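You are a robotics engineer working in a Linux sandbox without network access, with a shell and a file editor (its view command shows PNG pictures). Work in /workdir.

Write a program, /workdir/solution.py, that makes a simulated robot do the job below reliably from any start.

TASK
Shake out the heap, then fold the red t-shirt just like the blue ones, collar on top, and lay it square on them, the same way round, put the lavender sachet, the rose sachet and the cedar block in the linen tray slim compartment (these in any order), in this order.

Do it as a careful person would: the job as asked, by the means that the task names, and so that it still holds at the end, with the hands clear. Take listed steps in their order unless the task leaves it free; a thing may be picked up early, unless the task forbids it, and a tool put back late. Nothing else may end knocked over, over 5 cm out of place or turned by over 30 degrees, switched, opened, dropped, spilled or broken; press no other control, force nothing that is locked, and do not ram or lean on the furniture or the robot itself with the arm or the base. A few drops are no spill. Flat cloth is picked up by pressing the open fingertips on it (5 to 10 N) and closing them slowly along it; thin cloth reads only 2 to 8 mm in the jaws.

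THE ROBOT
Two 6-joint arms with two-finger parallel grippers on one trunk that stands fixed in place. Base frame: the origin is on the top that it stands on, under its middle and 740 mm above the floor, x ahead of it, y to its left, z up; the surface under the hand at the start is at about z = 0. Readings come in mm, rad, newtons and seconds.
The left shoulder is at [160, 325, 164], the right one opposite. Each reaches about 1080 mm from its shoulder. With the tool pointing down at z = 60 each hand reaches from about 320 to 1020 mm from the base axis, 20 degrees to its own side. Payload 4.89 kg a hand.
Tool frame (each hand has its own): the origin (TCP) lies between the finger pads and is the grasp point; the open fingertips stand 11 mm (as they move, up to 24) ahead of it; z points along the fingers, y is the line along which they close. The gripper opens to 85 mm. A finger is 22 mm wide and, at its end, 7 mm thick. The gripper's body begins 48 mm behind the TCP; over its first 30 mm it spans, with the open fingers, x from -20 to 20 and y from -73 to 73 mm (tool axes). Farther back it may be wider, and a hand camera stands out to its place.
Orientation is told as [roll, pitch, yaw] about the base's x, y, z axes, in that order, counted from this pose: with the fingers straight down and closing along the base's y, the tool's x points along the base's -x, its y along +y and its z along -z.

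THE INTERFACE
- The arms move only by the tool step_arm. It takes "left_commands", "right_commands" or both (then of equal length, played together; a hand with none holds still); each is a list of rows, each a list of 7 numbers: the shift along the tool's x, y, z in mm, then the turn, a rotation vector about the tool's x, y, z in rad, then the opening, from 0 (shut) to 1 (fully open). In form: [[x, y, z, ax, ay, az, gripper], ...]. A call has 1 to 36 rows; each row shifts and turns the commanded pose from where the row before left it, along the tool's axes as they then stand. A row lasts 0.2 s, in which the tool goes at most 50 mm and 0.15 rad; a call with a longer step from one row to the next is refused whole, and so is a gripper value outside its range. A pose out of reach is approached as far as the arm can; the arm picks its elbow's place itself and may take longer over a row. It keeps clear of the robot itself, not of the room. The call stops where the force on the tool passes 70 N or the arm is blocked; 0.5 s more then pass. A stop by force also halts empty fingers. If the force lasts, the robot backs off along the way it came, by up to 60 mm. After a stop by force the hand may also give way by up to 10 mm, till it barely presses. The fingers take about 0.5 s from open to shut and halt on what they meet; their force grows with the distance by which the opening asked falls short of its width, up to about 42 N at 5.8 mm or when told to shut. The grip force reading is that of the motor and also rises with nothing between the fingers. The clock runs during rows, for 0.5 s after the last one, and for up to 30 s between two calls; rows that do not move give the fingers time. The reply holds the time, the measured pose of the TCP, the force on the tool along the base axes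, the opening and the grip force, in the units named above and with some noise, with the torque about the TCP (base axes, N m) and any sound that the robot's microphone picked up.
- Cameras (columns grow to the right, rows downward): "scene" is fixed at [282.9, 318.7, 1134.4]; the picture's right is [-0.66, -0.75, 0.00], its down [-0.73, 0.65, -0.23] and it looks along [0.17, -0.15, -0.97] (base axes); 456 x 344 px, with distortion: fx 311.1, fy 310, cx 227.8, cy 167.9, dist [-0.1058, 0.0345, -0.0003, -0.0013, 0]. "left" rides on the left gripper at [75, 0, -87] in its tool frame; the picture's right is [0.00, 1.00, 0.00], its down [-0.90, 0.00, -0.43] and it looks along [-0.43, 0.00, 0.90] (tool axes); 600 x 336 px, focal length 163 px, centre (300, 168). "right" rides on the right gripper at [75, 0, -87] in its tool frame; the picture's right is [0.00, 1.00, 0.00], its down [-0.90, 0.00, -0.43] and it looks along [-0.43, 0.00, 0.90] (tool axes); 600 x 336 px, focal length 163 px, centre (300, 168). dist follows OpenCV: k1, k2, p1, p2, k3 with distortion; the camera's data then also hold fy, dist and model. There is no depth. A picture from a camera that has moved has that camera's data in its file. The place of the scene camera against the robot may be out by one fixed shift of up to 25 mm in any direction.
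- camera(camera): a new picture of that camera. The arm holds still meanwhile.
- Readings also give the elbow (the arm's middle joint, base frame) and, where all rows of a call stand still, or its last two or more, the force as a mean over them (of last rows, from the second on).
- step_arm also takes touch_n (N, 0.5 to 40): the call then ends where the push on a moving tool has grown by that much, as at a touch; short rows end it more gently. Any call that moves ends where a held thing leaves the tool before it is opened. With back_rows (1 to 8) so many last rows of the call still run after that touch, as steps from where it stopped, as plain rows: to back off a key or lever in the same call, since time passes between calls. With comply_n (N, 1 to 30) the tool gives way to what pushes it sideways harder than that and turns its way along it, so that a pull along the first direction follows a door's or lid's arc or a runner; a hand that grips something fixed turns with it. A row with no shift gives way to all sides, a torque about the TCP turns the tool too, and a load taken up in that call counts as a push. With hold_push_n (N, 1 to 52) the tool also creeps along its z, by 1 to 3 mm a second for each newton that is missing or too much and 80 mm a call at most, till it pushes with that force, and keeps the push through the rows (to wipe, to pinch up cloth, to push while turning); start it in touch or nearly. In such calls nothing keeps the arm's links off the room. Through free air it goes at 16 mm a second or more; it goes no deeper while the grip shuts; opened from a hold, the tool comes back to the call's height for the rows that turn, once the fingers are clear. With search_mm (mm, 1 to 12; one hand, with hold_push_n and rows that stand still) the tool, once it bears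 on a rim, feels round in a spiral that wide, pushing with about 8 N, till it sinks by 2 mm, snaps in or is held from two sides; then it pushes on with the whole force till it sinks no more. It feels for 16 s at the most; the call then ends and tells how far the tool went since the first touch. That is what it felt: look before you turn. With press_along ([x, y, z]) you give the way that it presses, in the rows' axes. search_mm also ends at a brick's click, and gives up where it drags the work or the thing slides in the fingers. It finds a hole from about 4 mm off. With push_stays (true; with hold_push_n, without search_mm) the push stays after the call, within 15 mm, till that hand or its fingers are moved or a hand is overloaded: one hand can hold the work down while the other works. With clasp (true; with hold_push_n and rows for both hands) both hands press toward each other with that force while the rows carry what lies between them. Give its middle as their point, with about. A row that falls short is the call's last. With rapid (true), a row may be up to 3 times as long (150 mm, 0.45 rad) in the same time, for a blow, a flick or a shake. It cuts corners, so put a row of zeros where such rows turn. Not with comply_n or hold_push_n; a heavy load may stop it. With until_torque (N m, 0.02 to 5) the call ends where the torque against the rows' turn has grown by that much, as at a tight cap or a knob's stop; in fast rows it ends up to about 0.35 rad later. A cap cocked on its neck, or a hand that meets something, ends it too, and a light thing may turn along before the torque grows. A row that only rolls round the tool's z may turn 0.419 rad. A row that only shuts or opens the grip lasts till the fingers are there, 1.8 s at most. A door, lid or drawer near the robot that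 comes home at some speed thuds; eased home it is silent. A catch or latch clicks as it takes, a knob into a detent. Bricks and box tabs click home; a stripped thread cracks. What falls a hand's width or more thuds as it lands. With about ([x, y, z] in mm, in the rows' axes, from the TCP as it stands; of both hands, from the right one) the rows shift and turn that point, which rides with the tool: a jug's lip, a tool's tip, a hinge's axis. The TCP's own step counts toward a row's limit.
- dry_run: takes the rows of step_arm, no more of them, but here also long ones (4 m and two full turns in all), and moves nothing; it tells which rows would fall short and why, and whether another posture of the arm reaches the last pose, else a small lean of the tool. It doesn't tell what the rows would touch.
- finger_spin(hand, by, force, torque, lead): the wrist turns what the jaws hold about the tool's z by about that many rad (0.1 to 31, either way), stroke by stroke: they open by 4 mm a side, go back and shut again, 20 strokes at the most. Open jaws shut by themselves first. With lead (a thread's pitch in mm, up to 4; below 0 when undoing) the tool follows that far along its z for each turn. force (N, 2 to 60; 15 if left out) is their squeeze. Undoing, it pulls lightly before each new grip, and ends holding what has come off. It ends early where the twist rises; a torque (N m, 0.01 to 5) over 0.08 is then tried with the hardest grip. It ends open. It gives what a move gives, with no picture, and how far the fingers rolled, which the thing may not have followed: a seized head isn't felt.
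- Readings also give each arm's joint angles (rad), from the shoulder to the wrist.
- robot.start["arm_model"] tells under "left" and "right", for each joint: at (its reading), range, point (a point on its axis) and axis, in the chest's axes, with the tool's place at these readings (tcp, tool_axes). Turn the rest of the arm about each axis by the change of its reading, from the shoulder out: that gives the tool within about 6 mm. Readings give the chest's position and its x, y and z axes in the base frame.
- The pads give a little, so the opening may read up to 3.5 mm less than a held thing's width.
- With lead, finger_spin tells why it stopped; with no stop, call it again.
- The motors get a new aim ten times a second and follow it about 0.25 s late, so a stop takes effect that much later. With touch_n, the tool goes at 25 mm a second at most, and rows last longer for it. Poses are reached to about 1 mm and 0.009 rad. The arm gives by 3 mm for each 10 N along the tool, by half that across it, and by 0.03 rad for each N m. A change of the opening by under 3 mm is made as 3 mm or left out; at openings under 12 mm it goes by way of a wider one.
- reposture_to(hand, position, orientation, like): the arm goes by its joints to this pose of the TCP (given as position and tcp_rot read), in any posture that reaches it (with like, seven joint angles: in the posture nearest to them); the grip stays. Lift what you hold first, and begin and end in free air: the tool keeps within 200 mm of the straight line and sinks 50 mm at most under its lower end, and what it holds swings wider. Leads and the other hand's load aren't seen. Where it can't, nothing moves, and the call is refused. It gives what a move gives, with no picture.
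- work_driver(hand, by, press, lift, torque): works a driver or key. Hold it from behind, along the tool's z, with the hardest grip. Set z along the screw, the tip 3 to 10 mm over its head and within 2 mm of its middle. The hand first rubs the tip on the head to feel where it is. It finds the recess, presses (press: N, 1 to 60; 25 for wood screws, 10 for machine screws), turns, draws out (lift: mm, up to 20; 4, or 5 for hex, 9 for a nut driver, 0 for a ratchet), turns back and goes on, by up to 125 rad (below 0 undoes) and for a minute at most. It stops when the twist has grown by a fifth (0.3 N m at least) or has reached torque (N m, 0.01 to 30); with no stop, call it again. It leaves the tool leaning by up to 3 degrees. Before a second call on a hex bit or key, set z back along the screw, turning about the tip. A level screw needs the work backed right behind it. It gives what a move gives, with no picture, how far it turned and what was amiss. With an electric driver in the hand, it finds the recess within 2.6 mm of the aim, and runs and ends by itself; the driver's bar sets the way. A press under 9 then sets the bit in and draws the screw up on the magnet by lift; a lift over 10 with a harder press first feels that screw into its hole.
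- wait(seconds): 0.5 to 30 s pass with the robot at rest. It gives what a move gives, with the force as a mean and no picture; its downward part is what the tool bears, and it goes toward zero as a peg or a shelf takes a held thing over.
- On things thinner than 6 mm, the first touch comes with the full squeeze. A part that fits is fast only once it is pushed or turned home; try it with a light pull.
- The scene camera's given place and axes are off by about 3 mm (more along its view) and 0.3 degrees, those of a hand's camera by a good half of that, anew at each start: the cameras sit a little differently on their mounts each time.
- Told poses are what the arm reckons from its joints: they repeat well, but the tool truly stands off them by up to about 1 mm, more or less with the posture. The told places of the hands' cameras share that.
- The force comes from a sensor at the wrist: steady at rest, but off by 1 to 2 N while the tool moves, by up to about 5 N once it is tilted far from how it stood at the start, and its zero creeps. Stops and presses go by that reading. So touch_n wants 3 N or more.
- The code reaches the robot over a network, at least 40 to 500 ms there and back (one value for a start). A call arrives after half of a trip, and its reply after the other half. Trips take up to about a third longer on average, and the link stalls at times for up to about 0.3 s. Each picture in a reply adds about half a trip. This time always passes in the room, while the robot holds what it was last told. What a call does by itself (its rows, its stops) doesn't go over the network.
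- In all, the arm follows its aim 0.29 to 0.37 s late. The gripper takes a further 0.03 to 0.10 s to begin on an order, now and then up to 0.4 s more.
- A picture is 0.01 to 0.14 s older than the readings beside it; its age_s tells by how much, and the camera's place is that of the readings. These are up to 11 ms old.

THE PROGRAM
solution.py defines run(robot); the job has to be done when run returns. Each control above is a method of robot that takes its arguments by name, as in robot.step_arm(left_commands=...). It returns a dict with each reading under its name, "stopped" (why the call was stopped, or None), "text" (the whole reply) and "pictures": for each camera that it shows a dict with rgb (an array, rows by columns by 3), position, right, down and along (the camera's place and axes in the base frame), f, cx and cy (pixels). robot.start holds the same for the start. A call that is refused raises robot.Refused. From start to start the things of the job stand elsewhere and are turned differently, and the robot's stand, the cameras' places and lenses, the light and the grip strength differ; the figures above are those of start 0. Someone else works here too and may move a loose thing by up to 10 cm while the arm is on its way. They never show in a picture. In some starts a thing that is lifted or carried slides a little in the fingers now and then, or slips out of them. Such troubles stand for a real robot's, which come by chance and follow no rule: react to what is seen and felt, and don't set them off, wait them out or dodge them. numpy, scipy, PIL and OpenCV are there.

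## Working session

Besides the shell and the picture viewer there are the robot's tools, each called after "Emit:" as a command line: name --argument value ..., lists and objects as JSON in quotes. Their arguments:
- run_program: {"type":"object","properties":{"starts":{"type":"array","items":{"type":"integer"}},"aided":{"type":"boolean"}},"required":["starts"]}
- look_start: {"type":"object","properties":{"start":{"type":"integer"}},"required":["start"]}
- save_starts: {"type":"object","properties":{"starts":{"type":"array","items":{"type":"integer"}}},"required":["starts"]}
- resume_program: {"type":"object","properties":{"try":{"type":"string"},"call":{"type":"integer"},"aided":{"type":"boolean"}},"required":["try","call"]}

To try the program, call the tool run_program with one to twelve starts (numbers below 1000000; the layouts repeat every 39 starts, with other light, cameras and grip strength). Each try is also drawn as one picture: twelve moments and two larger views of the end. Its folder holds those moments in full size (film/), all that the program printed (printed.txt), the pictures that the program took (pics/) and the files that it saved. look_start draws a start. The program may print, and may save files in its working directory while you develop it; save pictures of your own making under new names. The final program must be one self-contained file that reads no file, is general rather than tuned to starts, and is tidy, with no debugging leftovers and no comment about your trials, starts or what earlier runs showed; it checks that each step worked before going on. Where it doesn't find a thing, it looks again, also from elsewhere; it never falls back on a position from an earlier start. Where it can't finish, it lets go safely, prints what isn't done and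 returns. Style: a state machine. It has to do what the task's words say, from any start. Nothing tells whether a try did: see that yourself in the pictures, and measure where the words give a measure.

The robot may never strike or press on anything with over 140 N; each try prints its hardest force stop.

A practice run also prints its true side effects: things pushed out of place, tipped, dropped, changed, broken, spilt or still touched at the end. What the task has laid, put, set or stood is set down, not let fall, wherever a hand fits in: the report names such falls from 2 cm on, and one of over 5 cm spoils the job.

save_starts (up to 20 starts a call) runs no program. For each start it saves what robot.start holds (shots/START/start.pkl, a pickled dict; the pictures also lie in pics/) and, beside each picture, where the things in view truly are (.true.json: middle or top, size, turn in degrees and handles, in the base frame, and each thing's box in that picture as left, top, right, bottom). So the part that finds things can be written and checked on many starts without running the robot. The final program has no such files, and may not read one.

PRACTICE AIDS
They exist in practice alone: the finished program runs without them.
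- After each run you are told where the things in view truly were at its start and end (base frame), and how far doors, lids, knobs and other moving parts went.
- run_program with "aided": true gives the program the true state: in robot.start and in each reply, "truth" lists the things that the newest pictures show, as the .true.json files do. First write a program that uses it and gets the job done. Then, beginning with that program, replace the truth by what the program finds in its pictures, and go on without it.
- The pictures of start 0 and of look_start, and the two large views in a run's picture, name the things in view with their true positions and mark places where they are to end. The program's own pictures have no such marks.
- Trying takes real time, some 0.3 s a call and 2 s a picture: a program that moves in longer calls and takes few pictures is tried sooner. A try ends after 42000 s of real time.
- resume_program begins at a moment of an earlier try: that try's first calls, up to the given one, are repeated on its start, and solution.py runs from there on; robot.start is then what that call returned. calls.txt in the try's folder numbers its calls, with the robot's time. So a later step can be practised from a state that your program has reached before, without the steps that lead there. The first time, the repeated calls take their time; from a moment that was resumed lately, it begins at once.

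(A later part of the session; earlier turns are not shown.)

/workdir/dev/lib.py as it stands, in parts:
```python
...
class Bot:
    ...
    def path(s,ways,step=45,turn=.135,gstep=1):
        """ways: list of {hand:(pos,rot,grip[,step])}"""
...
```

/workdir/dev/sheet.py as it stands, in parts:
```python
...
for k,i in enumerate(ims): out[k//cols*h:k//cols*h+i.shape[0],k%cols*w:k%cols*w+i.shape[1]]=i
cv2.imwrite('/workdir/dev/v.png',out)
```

```bash
cd /workdir; for s in 7 8 10 0; do echo == $s; cut -c1-210 runs/008_start$s/log.txt | grep -v '^seen\|^look' | head -90; done
```

```text
== 7
{'U': 3, 'w': 45, 'ins': 18, 'slide': 0, 'sh': 140, 'up': 'ext', 'C': 'collar2', 'rg': 0}
yc -203.2394918077197
      oc [[354,-87,1],[283,-101,1],[219,-3,1],[336,-170,1]] n [190,-81,5] 0.21 111.0
      oc [[354,-87,1],[283,-101,1],[219,-3,1],[336,-170,1]] n [190,-81,5] 0.21 111.0
ends [218.  12.] [ 354. -188.]
above t=10.5 R239 l[231,-10,31] F[0,0,1] w44.0 g0.1 r[339,-166,30] F[0,0,1] w44.8 g0.3 
      oc [[354,-87,1],[282,-100,1],[222,-4,1],[336,-170,1]] n [190,-81,5] 0.21 90.0
pinched t=19.5 R1271 l[232,-10,27] F[0,1,8] w3.6 g26.0 r[339,-165,29] F[0,0,6] w6.4 g11.2 
      oc [[355,-84,2],[277,-90,1],[228,-12,1],[333,-170,3]] n [190,-82,5] 0.21 79.0
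lifted t=22.6 R1573 l[361,-109,496] F[0,0,0] w3.6 g25.9 r[362,-297,497] F[0,0,-1] w6.0 g10.7 
      oc [[376,-315,212],[339,-155,239],[356,-108,471],[353,-297,470]] n [272,-189,332] 0.19 488.0
stretched t=27.7 R2026 l[361,-9,498] F[0,-2,0] w3.6 g25.8 r[361,-397,499] F[0,2,-1] w6.0 g10.6 stopped in row 3 (right hand): the force on the tool changed by as much as was asked; the commanded pose now lies o
      oc [[383,-380,210],[367,-87,203],[356,-9,472],[352,-397,472]] n [347,-221,384] 0.19 498.0
shaken t=29.6 R2228 l[320,-16,500] F[0,-1,0] w3.6 g26.0 r[319,-389,501] F[1,1,0] w6.0 g10.2 
      oc [[327,-382,211],[297,-94,198],[315,-16,474],[310,-389,474]] n [327,-226,377] 0.18 495.0
laid t=33.5 R2548 l[760,-17,32] F[-1,-1,1] w3.6 g25.9 r[761,-390,33] F[-1,1,2] w6.0 g10.4 
      oc [[549,-367,4],[515,-85,7],[755,-17,6],[753,-390,6]] n [648,-216,6] 0.57 43.0
      oc [[549,-367,4],[515,-85,7],[745,-14,3],[754,-393,18]] n [646,-215,6] 0.59 43.0
      oc [[549,-367,4],[515,-85,7],[745,-14,3],[754,-393,18]] n [646,-215,6] 0.59 43.0
frame [ 532. -226.] 0.12 284
above t=40.8 R2647 l[535,-100,31] F[0,0,1] w45.2 g0.0 r[564,-346,31] F[0,0,-1] w45.2 g0.1 
      oc [[550,-368,4],[513,-84,2],[745,-14,3],[754,-393,18]] n [646,-215,6] 0.59 43.0
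pinched t=44.8 R2806 l[535,-101,27] F[0,-1,7] w4.1 g26.2 r[565,-346,26] F[1,0,6] w4.8 g26.2 
      oc [[565,-364,1],[532,-88,1],[730,-12,2],[742,-397,18]] n [632,-215,6] 0.54 43.0
lifted t=47.9 R2995 l[362,-80,498] F[0,0,1] w4.1 g26.0 r[360,-325,497] F[0,0,-1] w4.8 g26.1 
      oc [[358,-344,472],[360,-67,473],[330,-45,165],[368,-392,191]] n [322,-227,110] 0.15 495.0
laid t=51.9 R3206 l[762,-78,33] F[0,0,2] w4.1 g25.3 r[761,-328,33] F[-1,0,1] w4.8 g26.6 
      oc [[759,-346,9],[761,-64,8],[503,-32,1],[565,-371,9]] n [402,-244,3] 0.77 32.0
      oc [[755,-342,10],[751,-72,18],[503,-32,1],[565,-371,9]] n [402,-244,3] 0.78 30.0
      oc [[755,-342,10],[751,-72,18],[503,-32,1],[565,-371,9]] n [402,-244,3] 0.78 30.0
frame [ 753. -207.] -3.127 270
above t=59.0 R3296 l[460,-71,30] F[0,0,1] w45.2 g0.0 r[490,-351,30] F[-1,0,0] w44.8 g0.1 
      oc [[755,-342,10],[751,-72,18],[503,-32,1],[565,-371,8]] n [402,-244,3] 0.78 32.0
pinched t=66.8 R3543 l[461,-72,26] F[2,1,7] w3.6 g8.1 r[491,-351,26] F[1,1,7] w3.6 g25.7 
      oc [[740,-348,10],[740,-77,17],[493,-30,1],[553,-373,1]] n [405,-244,3] 0.74 32.0
lifted t=69.9 R3644 l[361,-62,498] F[0,0,0] w3.6 g7.6 r[361,-346,498] F[0,0,-1] w3.6 g26.1 
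      oc [[403,-367,163],[378,-98,137],[363,-15,441],[324,-346,396]] n [327,-223,402] 0.17 490.0
shaken t=72.6 R3755 l[320,-63,499] F[0,0,0] w3.6 g7.7 r[320,-343,500] F[0,0,-1] w3.6 g25.2 
      oc [[361,-380,164],[376,-101,141],[323,-14,443],[285,-348,395]] n [289,-222,399] 0.19 492.0
laid t=76.5 R3912 l[760,-63,34] F[0,0,1] w3.6 g7.6 r[760,-343,33] F[-1,0,1] w3.6 g25.9 
      oc [[492,-377,2],[460,-102,1],[732,-15,14],[689,-350,39]] n [684,-224,12] 0.67 52.0
      oc [[492,-377,2],[460,-102,1],[734,-13,13],[677,-352,36]] n [683,-223,11] 0.68 44.0
      oc [[492,-377,2],[460,-102,1],[734,-13,13],[677,-352,36]] n [683,-223,11] 0.68 44.0
frame [ 476. -240.] 0.116 277
not open
== 8
{'U': 3, 'w': 34, 'ins': 13, 'slide': 1, 'sh': 140, 'up': 'top', 'C': 'fold2', 'rg': 1}
yc -184.2604061058605
      oc [[411,-79,1],[338,-83,1],[288,23,1],[382,-159,1]] n [249,-51,5] 0.21 111.0
      oc [[411,-79,1],[338,-83,1],[288,23,1],[382,-159,1]] n [249,-51,5] 0.21 111.0
ends [288.  38.] [ 394. -184.]
above t=8.5 R89 l[297,20,33] F[0,0,0] w34.4 g0.2 r[384,-166,33] F[-1,0,0] w34.4 g0.0 
      oc [[411,-79,1],[338,-83,1],[289,22,1],[381,-159,1]] n [249,-51,5] 0.21 110.0
pinched t=11.3 R396 l[304,6,26] F[-2,2,8] w2.9 g44.6 r[379,-152,29] F[0,-2,7] w0.0 g36.6 
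      oc [[411,-80,1],[338,-83,1],[300,4,3],[385,-162,1]] n [249,-51,5] 0.2 111.0
regrip t=12.8 R587 l[303,6,35] F[0,0,-1] w3.6 g17.1 r[378,-152,38] F[-1,0,0] w0.7 g45.3 
      oc [[411,-80,1],[338,-83,1],[301,5,17],[383,-161,1]] n [249,-51,5] 0.2 111.0
lifted t=14.2 R799 l[304,7,145] F[0,0,-1] w3.6 g17.2 r[379,-152,148] F[-1,0,-1] w0.0 g36.5 stopped in row 3 (right hand): the held thing left the tool; the commanded pose is now the measured one
      oc [[411,-80,1],[334,-76,1],[302,6,127],[384,-161,1]] n [248,-51,5] 0.2 134.0
stretched t=34.0 R2172 l[360,96,500] F[0,0,-1] w3.6 g17.2 r[361,-464,500] F[-1,0,0] w0.0 g35.9 
      oc [[390,44,16],[300,90,171],[358,96,482],[291,102,31]] n [389,109,247] 0.1 488.0
shaken t=36.8 R2388 l[320,87,501] F[0,0,-1] w3.6 g16.4 r[321,-457,500] F[0,0,0] w0.0 g35.9 
      oc [[351,28,13],[274,100,167],[318,87,482],[280,106,26]] n [361,74,247] 0.09 489.0
laid t=41.9 R2714 l[761,91,33] F[0,0,1] w3.6 g17.0 r[761,-454,32] F[-1,0,0] w0.0 g36.4 
      oc [[331,45,2],[446,128,38],[759,91,15],[320,123,1]] n [537,59,2] 0.33 54.0
      oc [[331,45,2],[446,127,37],[756,94,16],[320,123,1]] n [536,59,2] 0.33 54.0
      oc [[331,45,2],[446,127,37],[756,94,16],[320,123,1]] n [536,59,2] 0.33 54.0
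frame [388.  86.] -0.951 141
hem not open
== 10
{'U': 3, 'w': 34, 'ins': 25, 'slide': 0, 'sh': 110, 'up': 'ext', 'C': 'side2', 'rg': 0}
yc -166.1216335290419
      oc [[342,-132,1],[269,-128,1],[229,-18,1],[305,-208,1]] n [183,-88,5] 0.21 111.0
      oc [[342,-132,1],[269,-128,1],[229,-18,1],[305,-208,1]] n [183,-88,5] 0.21 111.0
ends [232.  -6.] [ 314. -232.]
above t=9.2 R98 l[243,-38,32] F[0,0,1] w34.4 g0.1 r[303,-203,33] F[0,0,1] w34.4 g0.1 
      oc [[342,-132,1],[268,-127,1],[230,-20,1],[305,-208,1]] n [183,-87,5] 0.2 88.0
pinched t=17.3 R1133 l[243,-38,28] F[-1,-2,6] w2.1 g22.6 r[304,-202,28] F[-1,1,7] w5.7 g2.5 
      oc [[342,-131,1],[268,-119,1],[233,-14,5],[304,-212,1]] n [181,-88,5] 0.21 83.0
lifted t=20.7 R1396 l[359,-81,497] F[0,0,-1] w2.1 g22.4 r[358,-253,498] F[0,0,0] w3.6 g24.6 
      oc [[374,-271,217],[343,-123,243],[367,-52,469],[354,-256,452]] n [261,-147,333] 0.22 486.0
stretched t=26.4 R1834 l[360,27,499] F[0,-2,-1] w2.1 g22.9 r[359,-361,499] F[0,2,0] w3.6 g23.6 stopped in row 4 (left hand): the force on the tool changed by as much as was asked; the commanded pose now lies on
      oc [[382,-346,214],[367,-53,203],[352,30,453],[358,-362,456]] n [356,-184,382] 0.19 498.0
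shaken t=29.2 R2102 l[321,20,500] F[0,-1,0] w2.1 g22.6 r[321,-352,500] F[0,1,0] w3.6 g24.1 
      oc [[375,-347,214],[347,-49,195],[315,28,455],[319,-356,455]] n [318,-186,371] 0.21 492.0
laid t=34.2 R2533 l[760,20,32] F[0,-1,0] w2.1 g23.1 r[760,-351,33] F[-1,1,2] w3.6 g23.6 
      oc [[538,-357,2],[509,-48,2],[750,34,1],[748,-366,8]] n [651,-177,6] 0.6 39.0
      oc [[538,-357,2],[510,-48,2],[745,33,1],[747,-383,13]] n [649,-176,6] 0.61 44.0
      oc [[538,-357,2],[510,-48,2],[745,33,1],[747,-383,13]] n [649,-176,6] 0.61 44.0
frame [ 524. -202.] 0.09 310
above t=42.8 R2661 l[536,-64,33] F[0,0,0] w34.0 g0.1 r[560,-336,32] F[0,0,0] w34.0 g0.0 
      oc [[536,-359,1],[510,-48,1],[745,33,1],[747,-383,13]] n [649,-176,6] 0.61 44.0
pinched t=46.3 R2802 l[536,-64,27] F[-1,1,7] w3.1 g22.6 r[561,-337,26] F[0,0,7] w3.6 g23.4 
      oc [[550,-360,1],[523,-46,1],[740,34,1],[740,-382,13]] n [641,-175,6] 0.59 44.0
lifted t=49.8 R3003 l[362,-30,498] F[0,0,-1] w3.1 g21.7 r[359,-301,497] F[0,0,0] w3.6 g23.5 
      oc [[351,-326,465],[355,-11,463],[333,12,143],[352,-333,156]] n [328,-172,87] 0.13 487.0
shaken t=52.7 R3128 l[321,-29,499] F[0,0,0] w3.1 g22.5 r[320,-303,500] F[0,0,-1] w3.6 g23.3 
      oc [[313,-328,467],[315,-10,464],[327,-2,140],[335,-334,159]] n [362,-179,87] 0.15 489.0
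laid t=56.9 R3310 l[760,-30,32] F[-1,0,2] w3.1 g22.9 r[760,-303,32] F[0,0,2] w3.6 g23.3 
      oc [[748,-327,5],[749,-10,3],[479,35,1],[463,-349,5]] n [382,-176,2] 0.82 31.0
      oc [[746,-328,8],[742,-11,8],[479,35,1],[463,-349,5]] n [382,-176,2] 0.83 31.0
      oc [[746,-328,8],[742,-11,8],[479,35,1],[463,-349,5]] n [382,-176,2] 0.83 31.0
frame [ 744. -170.] -3.129 317
above t=65.5 R3401 l[425,-65,31] F[0,1,1] w34.0 g0.2 r[429,-283,32] F[0,0,0] w34.4 g0.1 
      oc [[746,-328,8],[742,-11,8],[479,35,1],[463,-349,4]] n [382,-176,2] 0.83 31.0
pinched t=73.4 R3691 l[426,-66,26] F[1,1,7] w6.7 g5.1 r[430,-283,26] F[0,0,7] w2.1 g23.4 
      oc [[742,-325,10],[732,-9,11],[474,33,1],[461,-357,3]] n [383,-173,2] 0.81 29.0
lifted t=76.7 R3840 l[360,-55,498] F[0,0,0] w6.1 g2.6 r[360,-274,497] F[0,0,0] w2.1 g23.8 
      oc [[398,-299,101],[434,-37,114],[327,-25,380],[386,-307,379]] n [341,-160,429] 0.18 485.0
laid t=80.9 R3975 l[761,-57,32] F[-1,0,1] w6.1 g2.9 r[760,-274,31] F[0,0,2] w2.1 g23.7 
      oc [[399,-303,11],[438,-46,2],[663,-30,20],[681,-314,1]] n [726,-163,9] 0.78 48.0
      oc [[399,-303,11],[438,-46,2],[662,-28,20],[680,-315,1]] n [727,-163,7] 0.78 46.0
      oc [[399,-303,11],[438,-46,2],[662,-28,20],[680,-315,1]] n [727,-163,7] 0.78 46.0
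frame [ 418. -174.] -0.151 260
L 353.94008417782413
side [ 30.79914258 126.30879944] [241.54591111 128.71702618] 94
above t=90.6 R4066 l[465,-222,182] F[0,0,0] w46.0 g0.0 r[620,-305,176] F[0,0,0] w45.6 g0.2 left hand out of reach, approached as far as the arm can: row 10 (row 10: the arm would meet the other arm; short by 11
      oc [[399,-303,11],[438,-46,2],[662,-28,20],[680,-315,1]] n [727,-163,7] 0.78 46.0
pinched t=93.8 R4075 l[465,-222,170] F[0,0,0] w0.0 g18.8 r[619,-305,162] F[0,0,0] w0.0 g19.2 
      oc [[399,-303,11],[438,-46,2],[662,-28,20],[680,-315,1]] n [727,-163,7] 0.78 46.0
folded t=95.8 R4103 l[445,-221,26] F[0,0,2] w0.0 g18.0 r[642,-309,38] F[0,0,0] w0.0 g19.0 stops so far: 1, the hardest at 123 N stopped in row 6 (left hand): the force on the tool passed its limit at 123 N (the
      oc [[400,-303,12],[438,-46,2],[662,-28,20],[680,-315,1]] n [727,-163,7] 0.78 44.0
      oc [[400,-303,12],[438,-46,2],[662,-28,20],[679,-316,1]] n [727,-163,7] 0.78 45.0
      oc [[400,-303,12],[438,-46,2],[662,-28,20],[679,-316,1]] n [727,-163,7] 0.78 45.0
side [ 39.17792506 178.3972819 ] [223.00333463 246.75091234] 56.32825004303487
above t=104.3 R4174 l[497,-34,162] F[0,0,0] w45.6 g0.1 r[635,-74,173] F[0,0,0] w45.6 g0.1 right hand out of reach, approached as far as the arm can: row 10 (row 10: the arm would meet the other arm; short by 24
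      oc [[400,-303,12],[438,-46,2],[662,-28,20],[679,-316,1]] n [727,-163,7] 0.78 45.0
pinched t=106.9 R4182 l[497,-34,153] F[0,0,0] w0.0 g17.7 r[635,-74,164] F[0,0,0] w0.0 g19.7 stops so far: 1, the hardest at 123 N
      oc [[400,-303,12],[438,-46,2],[662,-28,20],[679,-316,1]] n [727,-163,7] 0.78 45.0
folded t=109.5 R4191 l[464,-129,106] F[0,0,0] w0.0 g18.0 r[644,-172,91] F[0,0,0] w0.0 g19.3 left hand out of reach, approached as far as the arm can: row 8 (row 8: the arm would meet the other arm; short by 20.
      oc [[400,-303,12],[438,-46,2],[662,-28,20],[679,-316,1]] n [727,-163,7] 0.78 45.0
      oc [[400,-303,12],[438,-46,2],[662,-28,20],[679,-316,1]] n [727,-163,7] 0.78 45.0
      oc [[400,-303,12],[438,-46,2],[662,-28,20],[679,-316,1]] n [727,-163,7] 0.78 45.0
strip -132.67174995696513 246.7509123434831 352.1396846365518
above t=117.7 R4231 l[742,-95,37] F[0,0,0] w33.6 g0.1 r[737,-237,36] F[0,0,0] w34.4 g0.1 stops so far: 1, the hardest at 123 N
      oc [[400,-303,12],[438,-46,2],[662,-28,20],[679,-316,1]] n [727,-163,7] 0.78 45.0
pinched t=126.1 R4559 l[743,-96,27] F[2,0,7] w6.7 g5.5 r[738,-236,27] F[1,0,8] w7.6 g3.9 stops so far: 1, the hardest at 123 N
      oc [[400,-303,12],[438,-46,2],[662,-28,19],[679,-316,1]] n [724,-165,7] 0.76 44.0
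halved t=130.0 R4697 l[386,-42,45] F[0,0,0] w3.6 g23.8 r[350,-178,46] F[0,0,0] w3.6 g24.5 stops so far: 1, the hardest at 123 N
      oc [[401,-303,12],[438,-45,1],[496,-45,8],[426,-256,5]] n [358,-105,15] 0.42 43.0
      oc [[401,-303,12],[438,-45,1],[496,-45,8],[426,-256,5]] n [330,-99,2] 0.45 42.0
      oc [[401,-303,12],[438,-45,1],[496,-45,8],[426,-256,5]] n [330,-99,2] 0.45 42.0
packet [ -98.86809447 -128.83243641] [139.93105324 218.19072817]
above t=138.6 R4780 l[434,25,42] F[0,0,0] w48.1 g0.0 r[388,-282,42] F[0,0,0] w48.1 g0.1 stops so far: 1, the hardest at 123 N
      oc [[401,-303,12],[438,-45,1],[496,-45,8],[426,-256,5]] n [330,-99,2] 0.45 42.0
pinched t=141.0 R4828 l[433,26,32] F[0,0,0] w0.0 g19.0 r[388,-282,34] F[0,0,0] w0.0 g18.9 stops so far: 1, the hardest at 123 N
      oc [[401,-303,12],[438,-45,1],[496,-45,8],[426,-256,5]] n [330,-99,2] 0.45 42.0
lifted t=143.0 R4841 l[434,26,231] F[0,0,0] w0.0 g18.8 r[388,-282,230] F[1,0,-1] w0.0 g18.7 stops so far: 1, the hardest at 123 N
      oc [[401,-303,12],[438,-45,1],[496,-45,8],[426,-256,5]] n [330,-99,2] 0.45 42.0
placed t=148.6 R4864 l[364,388,86] F[0,0,0] w0.0 g19.3 r[365,78,84] F[0,0,0] w0.0 g19.2 stops so far: 1, the hardest at 123 N
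      oc [[401,-303,12],[438,-45,1],[496,-45,8],[426,-256,5]] n [330,-99,2] 0.45 42.0
      oc [[401,-303,12],[438,-45,1],[496,-45,8],[426,-256,5]] n [330,-99,2] 0.45 42.0
      oc [[401,-303,12],[438,-45,1],[496,-45,8],[426,-256,5]] n [330,-99,2] 0.45 42.0
onpile [ -64. -333.] [ 154. -203.]
[{'name': 'red t-shirt', 'centre': [462.0, -129.0, 11.0], 'corners': [[401.0, -303.0, 12.0], [535.0, -299.0, 16.0], [573.0, 6.0, 18.0], [328.0, -44.0, 2.0]], 'top_z': 42.0, 'own_corners': [[401.0, -303.0, 12.0]
== 0
{'U': 3, 'w': 45, 'ins': 18, 'slide': 1, 'sh': 110, 'up': 'top', 'C': 'fold1', 'rg': 1}
yc -120
      oc [[386,9,1],[319,-19,1],[236,63,1],[387,-76,1]] n [225,-20,5] 0.21 111.0
      oc [[386,9,1],[319,-19,1],[236,63,1],[387,-76,1]] n [225,-20,5] 0.21 111.0
ends [226.  74.] [406. -90.]
above t=9.6 R116 l[244,57,31] F[0,0,0] w45.6 g0.4 r[387,-73,30] F[1,0,1] w45.2 g0.1 
      oc [[386,9,1],[319,-19,1],[238,63,1],[387,-76,1]] n [225,-20,5] 0.2 90.0
pinched t=12.3 R445 l[260,43,27] F[-2,2,5] w3.6 g42.0 r[373,-59,29] F[3,-2,7] w6.8 g5.9 
      oc [[386,10,1],[317,-17,1],[258,42,1],[371,-63,1]] n [223,-20,5] 0.18 92.0
regrip t=13.8 R639 l[259,43,36] F[0,0,-1] w4.0 g9.4 r[372,-59,38] F[0,0,0] w5.2 g31.8 
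      oc [[386,10,1],[317,-17,1],[258,42,10],[369,-62,10]] n [222,-20,5] 0.18 93.0
lifted t=17.0 R1017 l[361,-43,500] F[0,0,-1] w4.0 g8.5 r[361,-196,500] F[0,1,0] w5.2 g31.7 
      oc [[361,-251,222],[344,-84,217],[360,-43,474],[355,-196,471]] n [290,-109,320] 0.17 495.0
stretched t=23.0 R1506 l[360,76,500] F[0,-2,0] w4.4 g9.8 r[360,-315,500] F[0,3,0] w5.2 g31.4 stopped in row 4 (left hand): the force on the tool changed by as much as was asked; the commanded pose now lies on t
      oc [[383,-291,213],[364,0,209],[360,75,474],[354,-315,471]] n [352,-137,384] 0.18 501.0
shaken t=25.0 R1684 l[321,68,501] F[0,-2,0] w4.0 g8.8 r[320,-308,500] F[1,2,-1] w5.2 g30.5 
      oc [[359,-297,211],[327,2,200],[320,68,475],[314,-308,471]] n [301,-139,373] 0.18 496.0
laid t=29.1 R2046 l[757,67,29] F[0,-1,1] w4.0 g8.1 r[759,-305,32] F[-1,2,4] w5.2 g31.8 
      oc [[543,-285,4],[510,2,2],[756,66,3],[754,-305,4]] n [655,-128,6] 0.58 42.0
      oc [[543,-285,4],[510,2,2],[749,72,2],[756,-307,18]] n [654,-127,6] 0.58 37.0
      oc [[543,-285,4],[510,2,2],[749,72,2],[756,-307,18]] n [654,-127,6] 0.58 37.0
frame [ 526. -142.] 0.114 289
above t=37.5 R2275 l[528,-14,31] F[-1,0,0] w45.2 g0.0 r[558,-265,31] F[0,0,0] w44.9 g0.1 
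      oc [[543,-285,5],[510,2,2],[749,72,2],[756,-307,18]] n [654,-127,6] 0.58 37.0
pinched t=40.3 R2500 l[548,-12,26] F[-3,0,8] w6.0 g4.0 r[580,-263,26] F[-2,0,6] w4.0 g41.9 
      oc [[570,-283,2],[544,6,4],[749,72,2],[755,-308,17]] n [652,-127,6] 0.52 37.0
regrip t=41.8 R2620 l[548,-12,35] F[0,0,-1] w3.6 g31.3 r[580,-263,35] F[1,1,0] w4.0 g41.8 
      oc [[570,-283,11],[543,6,13],[749,72,2],[755,-308,17]] n [652,-127,6] 0.52 37.0
lifted t=45.4 R2775 l[360,8,500] F[0,-1,0] w3.6 g31.0 r[359,-244,500] F[1,1,0] w4.0 g41.7 
      oc [[347,-263,476],[358,28,478],[327,25,142],[349,-288,185]] n [350,-151,96] 0.12 496.0
shaken t=47.4 R2854 l[321,6,500] F[0,0,0] w3.6 g31.4 r[320,-246,500] F[0,0,0] w4.0 g41.9 
      oc [[308,-266,476],[318,25,478],[295,31,142],[298,-283,184]] n [336,-157,94] 0.15 496.0
laid t=51.5 R3051 l[760,8,33] F[-1,0,2] w3.6 g31.3 r[760,-247,32] F[0,0,2] w4.0 g41.4 
      oc [[747,-267,9],[758,27,11],[451,79,4],[508,-312,13]] n [394,-154,2] 0.79 28.0
      oc [[745,-269,12],[766,22,18],[451,79,4],[508,-312,13]] n [394,-154,2] 0.82 28.0
      oc [[745,-269,12],[766,22,18],[451,79,4],[508,-312,13]] n [394,-154,2] 0.82 28.0
frame [ 756. -124.] 3.07 292
above t=59.0 R3185 l[444,10,30] F[0,1,0] w45.2 g0.0 r[399,-208,32] F[0,0,0] w44.9 g0.1 
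      oc [[745,-269,12],[766,22,18],[453,80,5],[508,-312,13]] n [394,-154,2] 0.82 28.0
pinched t=61.7 R3328 l[465,8,26] F[-2,0,5] w3.6 g41.8 r[420,-209,27] F[-2,1,8] w2.9 g18.1 
      oc [[741,-270,12],[763,23,18],[457,79,12],[508,-312,12]] n [413,-159,6] 0.77 30.0
regrip t=63.3 R3396 l[466,8,36] F[0,0,0] w4.8 g5.7 r[420,-209,37] F[1,0,-1] w2.3 g42.2 
      oc [[741,-270,12],[763,23,18],[457,80,14],[508,-312,12]] n [410,-157,3] 0.77 35.0
lifted t=66.6 R3488 l[360,-9,500] F[0,1,-1] w4.8 g5.2 r[360,-233,500] F[1,0,-1] w2.3 g42.3 
      oc [[411,-169,71],[421,-8,143],[323,44,460],[370,-281,298]] n [339,-183,468] 0.15 499.0
laid t=70.7 R3591 l[760,-9,31] F[0,0,0] w4.8 g5.9 r[760,-229,32] F[0,1,1] w2.3 g42.0 
      oc [[372,-190,1],[503,24,1],[722,44,19],[618,-280,9]] n [740,-183,16] 0.71 50.0
      oc [[372,-190,1],[503,24,1],[772,68,15],[616,-282,8]] n [776,-190,8] 0.79 33.0
      oc [[372,-190,1],[503,24,1],[772,68,15],[616,-282,8]] n [776,-190,8] 0.79 33.0
frame [438. -83.] -0.549 251
L 368.5829151986945
side [ 31.85176205 120.02797696] [285.06370529  89.30808433] 94
above t=80.0 R3664 l[411,-187,30] F[0,0,1] w45.2 g0.1 r[644,-292,31] F[0,0,0] w44.5 g0.1 
      oc [[372,-191,1],[503,24,1],[772,68,15],[616,-282,8]] n [776,-190,8] 0.78 34.0
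pinched t=82.9 R3775 l[422,-171,27] F[-1,-1,7] w5.2 g4.6 r[656,-275,26] F[0,-2,6] w3.6 g41.5 
      oc [[389,-175,2],[503,24,1],[772,68,15],[624,-266,1]] n [777,-190,8] 0.76 32.0
regrip t=84.5 R3860 l[422,-169,36] F[0,0,-1] w3.6 g37.7 r[655,-274,35] F[1,0,0] w4.8 g4.9 
      oc [[391,-176,10],[503,24,1],[772,68,15],[624,-265,6]] n [777,-190,7] 0.76 35.0
folded t=87.4 R3997 l[406,-196,38] F[0,0,-1] w3.6 g37.4 r[605,-355,38] F[1,1,-1] w3.6 g41.5 
      oc [[375,-202,13],[503,23,2],[788,11,17],[576,-340,12]] n [741,-246,7] 0.81 39.0
      oc [[364,-204,2],[503,23,2],[788,11,17],[572,-346,1]] n [744,-246,5] 0.82 30.0
      oc [[364,-204,2],[503,23,2],[788,11,17],[572,-346,1]] n [744,-246,5] 0.82 30.0
side [ 36.88140716 124.58335284] [285.11950167 213.2278588 ] -2.646616116671595
above t=98.5 R4083 l[524,-12,31] F[0,0,0] w44.5 g0.0 r[781,-66,30] F[1,1,0] w44.9 g0.0 
      oc [[364,-204,2],[503,23,2],[787,9,16],[572,-346,1]] n [744,-246,6] 0.82 30.0
pinched t=101.3 R4164 l[514,-29,26] F[2,2,7] w7.2 g5.5 r[771,-83,26] F[1,2,7] w2.9 g41.9 
      oc [[359,-195,2],[495,3,4],[779,-29,10],[572,-347,1]] n [749,-241,6] 0.77 31.0
regrip t=102.8 R4220 l[513,-30,35] F[0,0,-1] w6.0 g29.9 r[770,-83,34] F[1,0,0] w3.6 g17.3 
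      oc [[359,-196,2],[495,2,12],[777,-28,11],[572,-347,1]] n [749,-242,5] 0.77 37.0
folded t=107.4 R4373 l[424,-174,38] F[0,0,1] w6.0 g30.1 r[591,-380,38] F[0,0,1] w3.6 g17.4 
      oc [[351,-206,2],[405,-142,19],[619,-350,25],[571,-350,1]] n [714,-292,22] 0.41 40.0
      oc [[351,-206,2],[407,-136,20],[624,-337,29],[571,-349,1]] n [715,-291,22] 0.41 41.0
      oc [[351,-206,2],[407,-136,20],[624,-337,29],[571,-349,1]] n [715,-291,22] 0.41 41.0
strip -190.2198229716149 -2.3773243324757423 363.7047174066571
above t=116.3 R4478 l[678,-221,165] F[0,1,0] w53.6 g0.1 r[594,-348,163] F[1,1,1] w53.6 g0.0 left hand out of reach, approached as far as the arm can: row 7 (row 7: joint 3 at its end (1 is at the shoulder); sho
      oc [[351,-206,2],[407,-136,20],[624,-337,29],[571,-349,1]] n [715,-291,22] 0.41 41.0
pinched t=119.3 R4489 l[660,-211,157] F[0,-1,0] w0.0 g32.9 r[577,-337,157] F[1,0,0] w0.0 g33.7 
      oc [[351,-206,2],[407,-136,20],[624,-337,29],[571,-349,1]] n [715,-291,22] 0.41 41.0
regrip t=120.8 R4497 l[660,-211,168] F[0,0,0] w0.0 g33.6 r[577,-337,169] F[1,0,0] w0.0 g33.4 
      oc [[351,-206,2],[407,-136,20],[624,-337,29],[571,-349,1]] n [715,-291,22] 0.41 41.0
halved t=125.0 R4527 l[462,-89,48] F[1,0,0] w0.0 g33.8 r[388,-222,49] F[1,0,0] w0.0 g33.3 
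      oc [[351,-206,2],[407,-136,20],[623,-337,29],[571,-349,1]] n [715,-291,22] 0.41 41.0
      oc [[351,-206,2],[407,-136,20],[623,-337,29],[571,-349,1]] n [715,-291,22] 0.41 41.0
      oc [[351,-206,2],[407,-136,20],[623,-337,29],[571,-349,1]] n [715,-291,22] 0.41 41.0
packet [ -64.63612074 -189.94084107] [ 3.65267016e+02 -3.52712831e-01]
above t=134.1 R4571 l[626,-270,156] F[0,1,0] w65.3 g0.1 r[451,-450,301] F[0,0,0] w85.2 g0.1 left hand out of reach, approached as far as the arm can: row 8 (row 8: joint 3 at its end (1 is at the shoulder); sho
      oc [[351,-206,2],[407,-136,20],[623,-337,29],[571,-349,1]] n [715,-291,22] 0.41 41.0
pinched t=136.8 R4580 l[604,-256,140] F[1,0,0] w0.0 g33.9 r[451,-449,301] F[0,0,-1] w85.2 g0.1 
      oc [[351,-206,2],[407,-136,20],[623,-337,29],[571,-349,1]] n [715,-291,22] 0.41 41.0
regrip t=138.4 R4586 l[602,-255,152] F[0,0,0] w0.0 g33.5 r[451,-449,301] F[1,0,-1] w85.2 g0.1 
```

View /workdir/runs/008_start13/film.png

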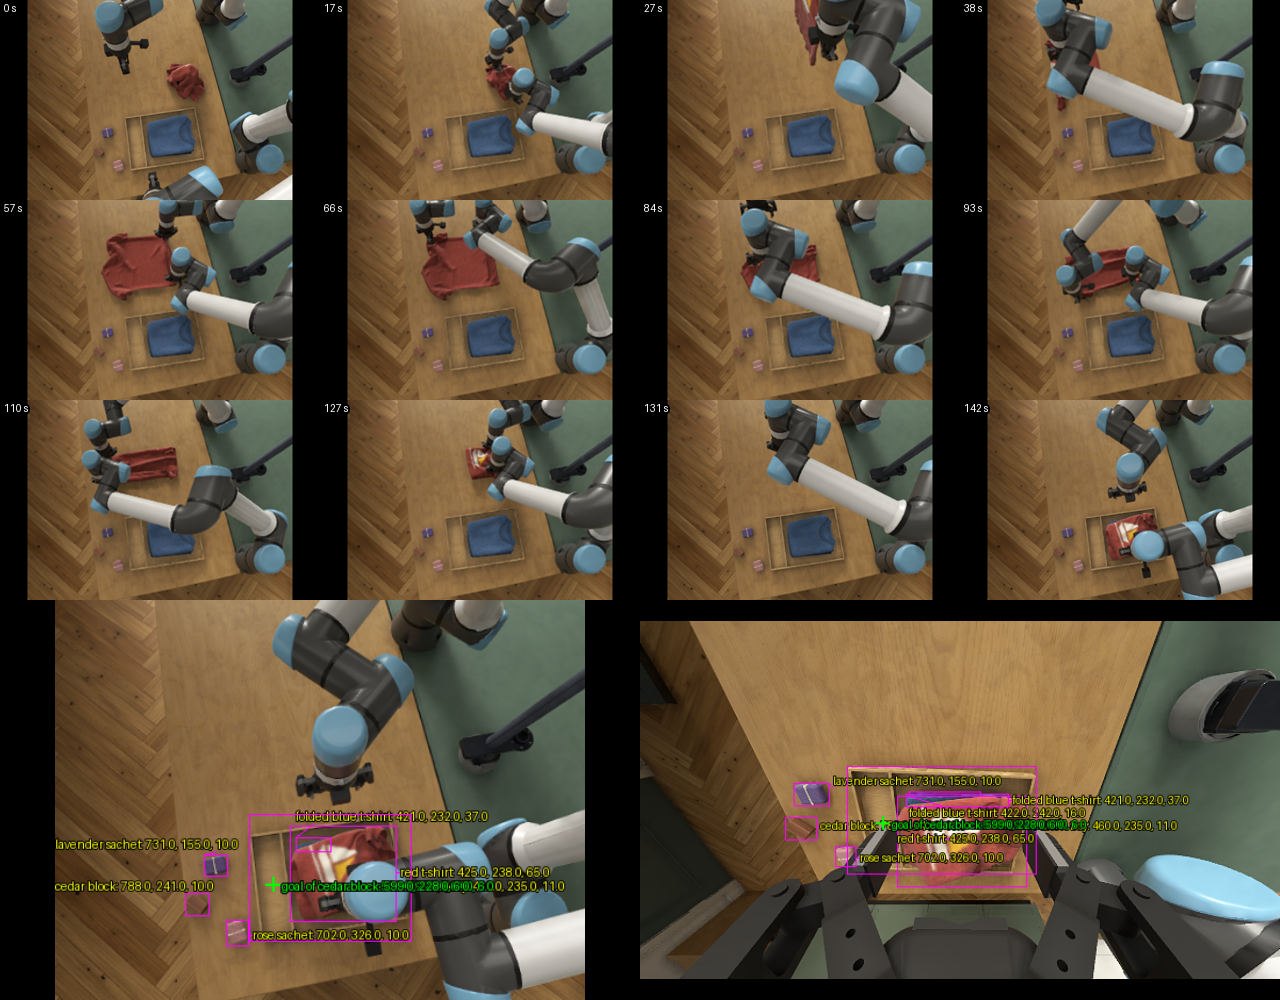

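```bash
cd /workdir; cat dev/sheet.py; cat > dev/stages.py <<'E'
import sys,cv2,numpy as np,os,glob
# usage: stages.py run 'starts' 'stages' [scale]
run=sys.argv[1]; sts=sys.argv[2].split(','); names=sys.argv[3].split(','); sc=float(sys.argv[4]) if len(sys.argv)>4 else 1
rows=[]
for s in sts:
    row=[]
    for n in names:
        f=f'/workdir/runs/{run}_start{s}/{n}.png'; t=np.zeros((280,280,3),'u1')
        if os.path.exists(f):
            im=cv2.imread(f); g=im.astype('f4'); k=((g[...,2]-2*g[...,1]+g[...,0])/(g.sum(2)+30)>.12).astype('u1')
            k=cv2.morphologyEx(k,cv2.MORPH_CLOSE,np.ones((9,9)))
            nl,lab,st,ce=cv2.connectedComponentsWithStats(k)
            if nl>1:
                i=1+st[1:,4].argmax(); cx=st[i,0]+st[i,2]//2; cy=st[i,1]+st[i,3]//2
                t=cv2.copyMakeBorder(im,140,140,140,140,0)[cy:cy+280,cx:cx+280].copy()
        t=cv2.resize(t,None,fx=sc,fy=sc,interpolation=cv2.INTER_CUBIC)
        cv2.putText(t,f'{s} {n}',(3,12),0,.45,(255,255,255),1); row.append(t)
    rows.append(np.hstack(row))
cv2.imwrite('/workdir/dev/v.png',np.vstack(rows))
E
python3 dev/stages.py 008 13,30,17,20 1sleeve,2hem,4side,5side,6half,8pile 1.1
```

```text
import sys,glob,cv2,numpy as np,os
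# usage: sheet.py cols scale files...
cols=int(sys.argv[1]);sc=float(sys.argv[2]);fs=sys.argv[3:]
ims=[]
for f in fs:
    im=cv2.imread(f);im=cv2.resize(im,None,fx=sc,fy=sc,interpolation=cv2.INTER_CUBIC if sc>1 else cv2.INTER_AREA)
    cv2.putText(im,os.path.basename(f)[:-4],(3,14),0,.5,(0,0,0),3);cv2.putText(im,os.path.basename(f)[:-4],(3,14),0,.5,(255,255,255),1);ims.append(im)
h=max(i.shape[0] for i in ims);w=max(i.shape[1] for i in ims)
out=np.zeros((h*((len(ims)+cols-1)//cols),w*cols,3),'u1')
for k,i in enumerate(ims): out[k//cols*h:k//cols*h+i.shape[0],k%cols*w:k%cols*w+i.shape[1]]=i
cv2.imwrite('/workdir/dev/v.png',out)
```

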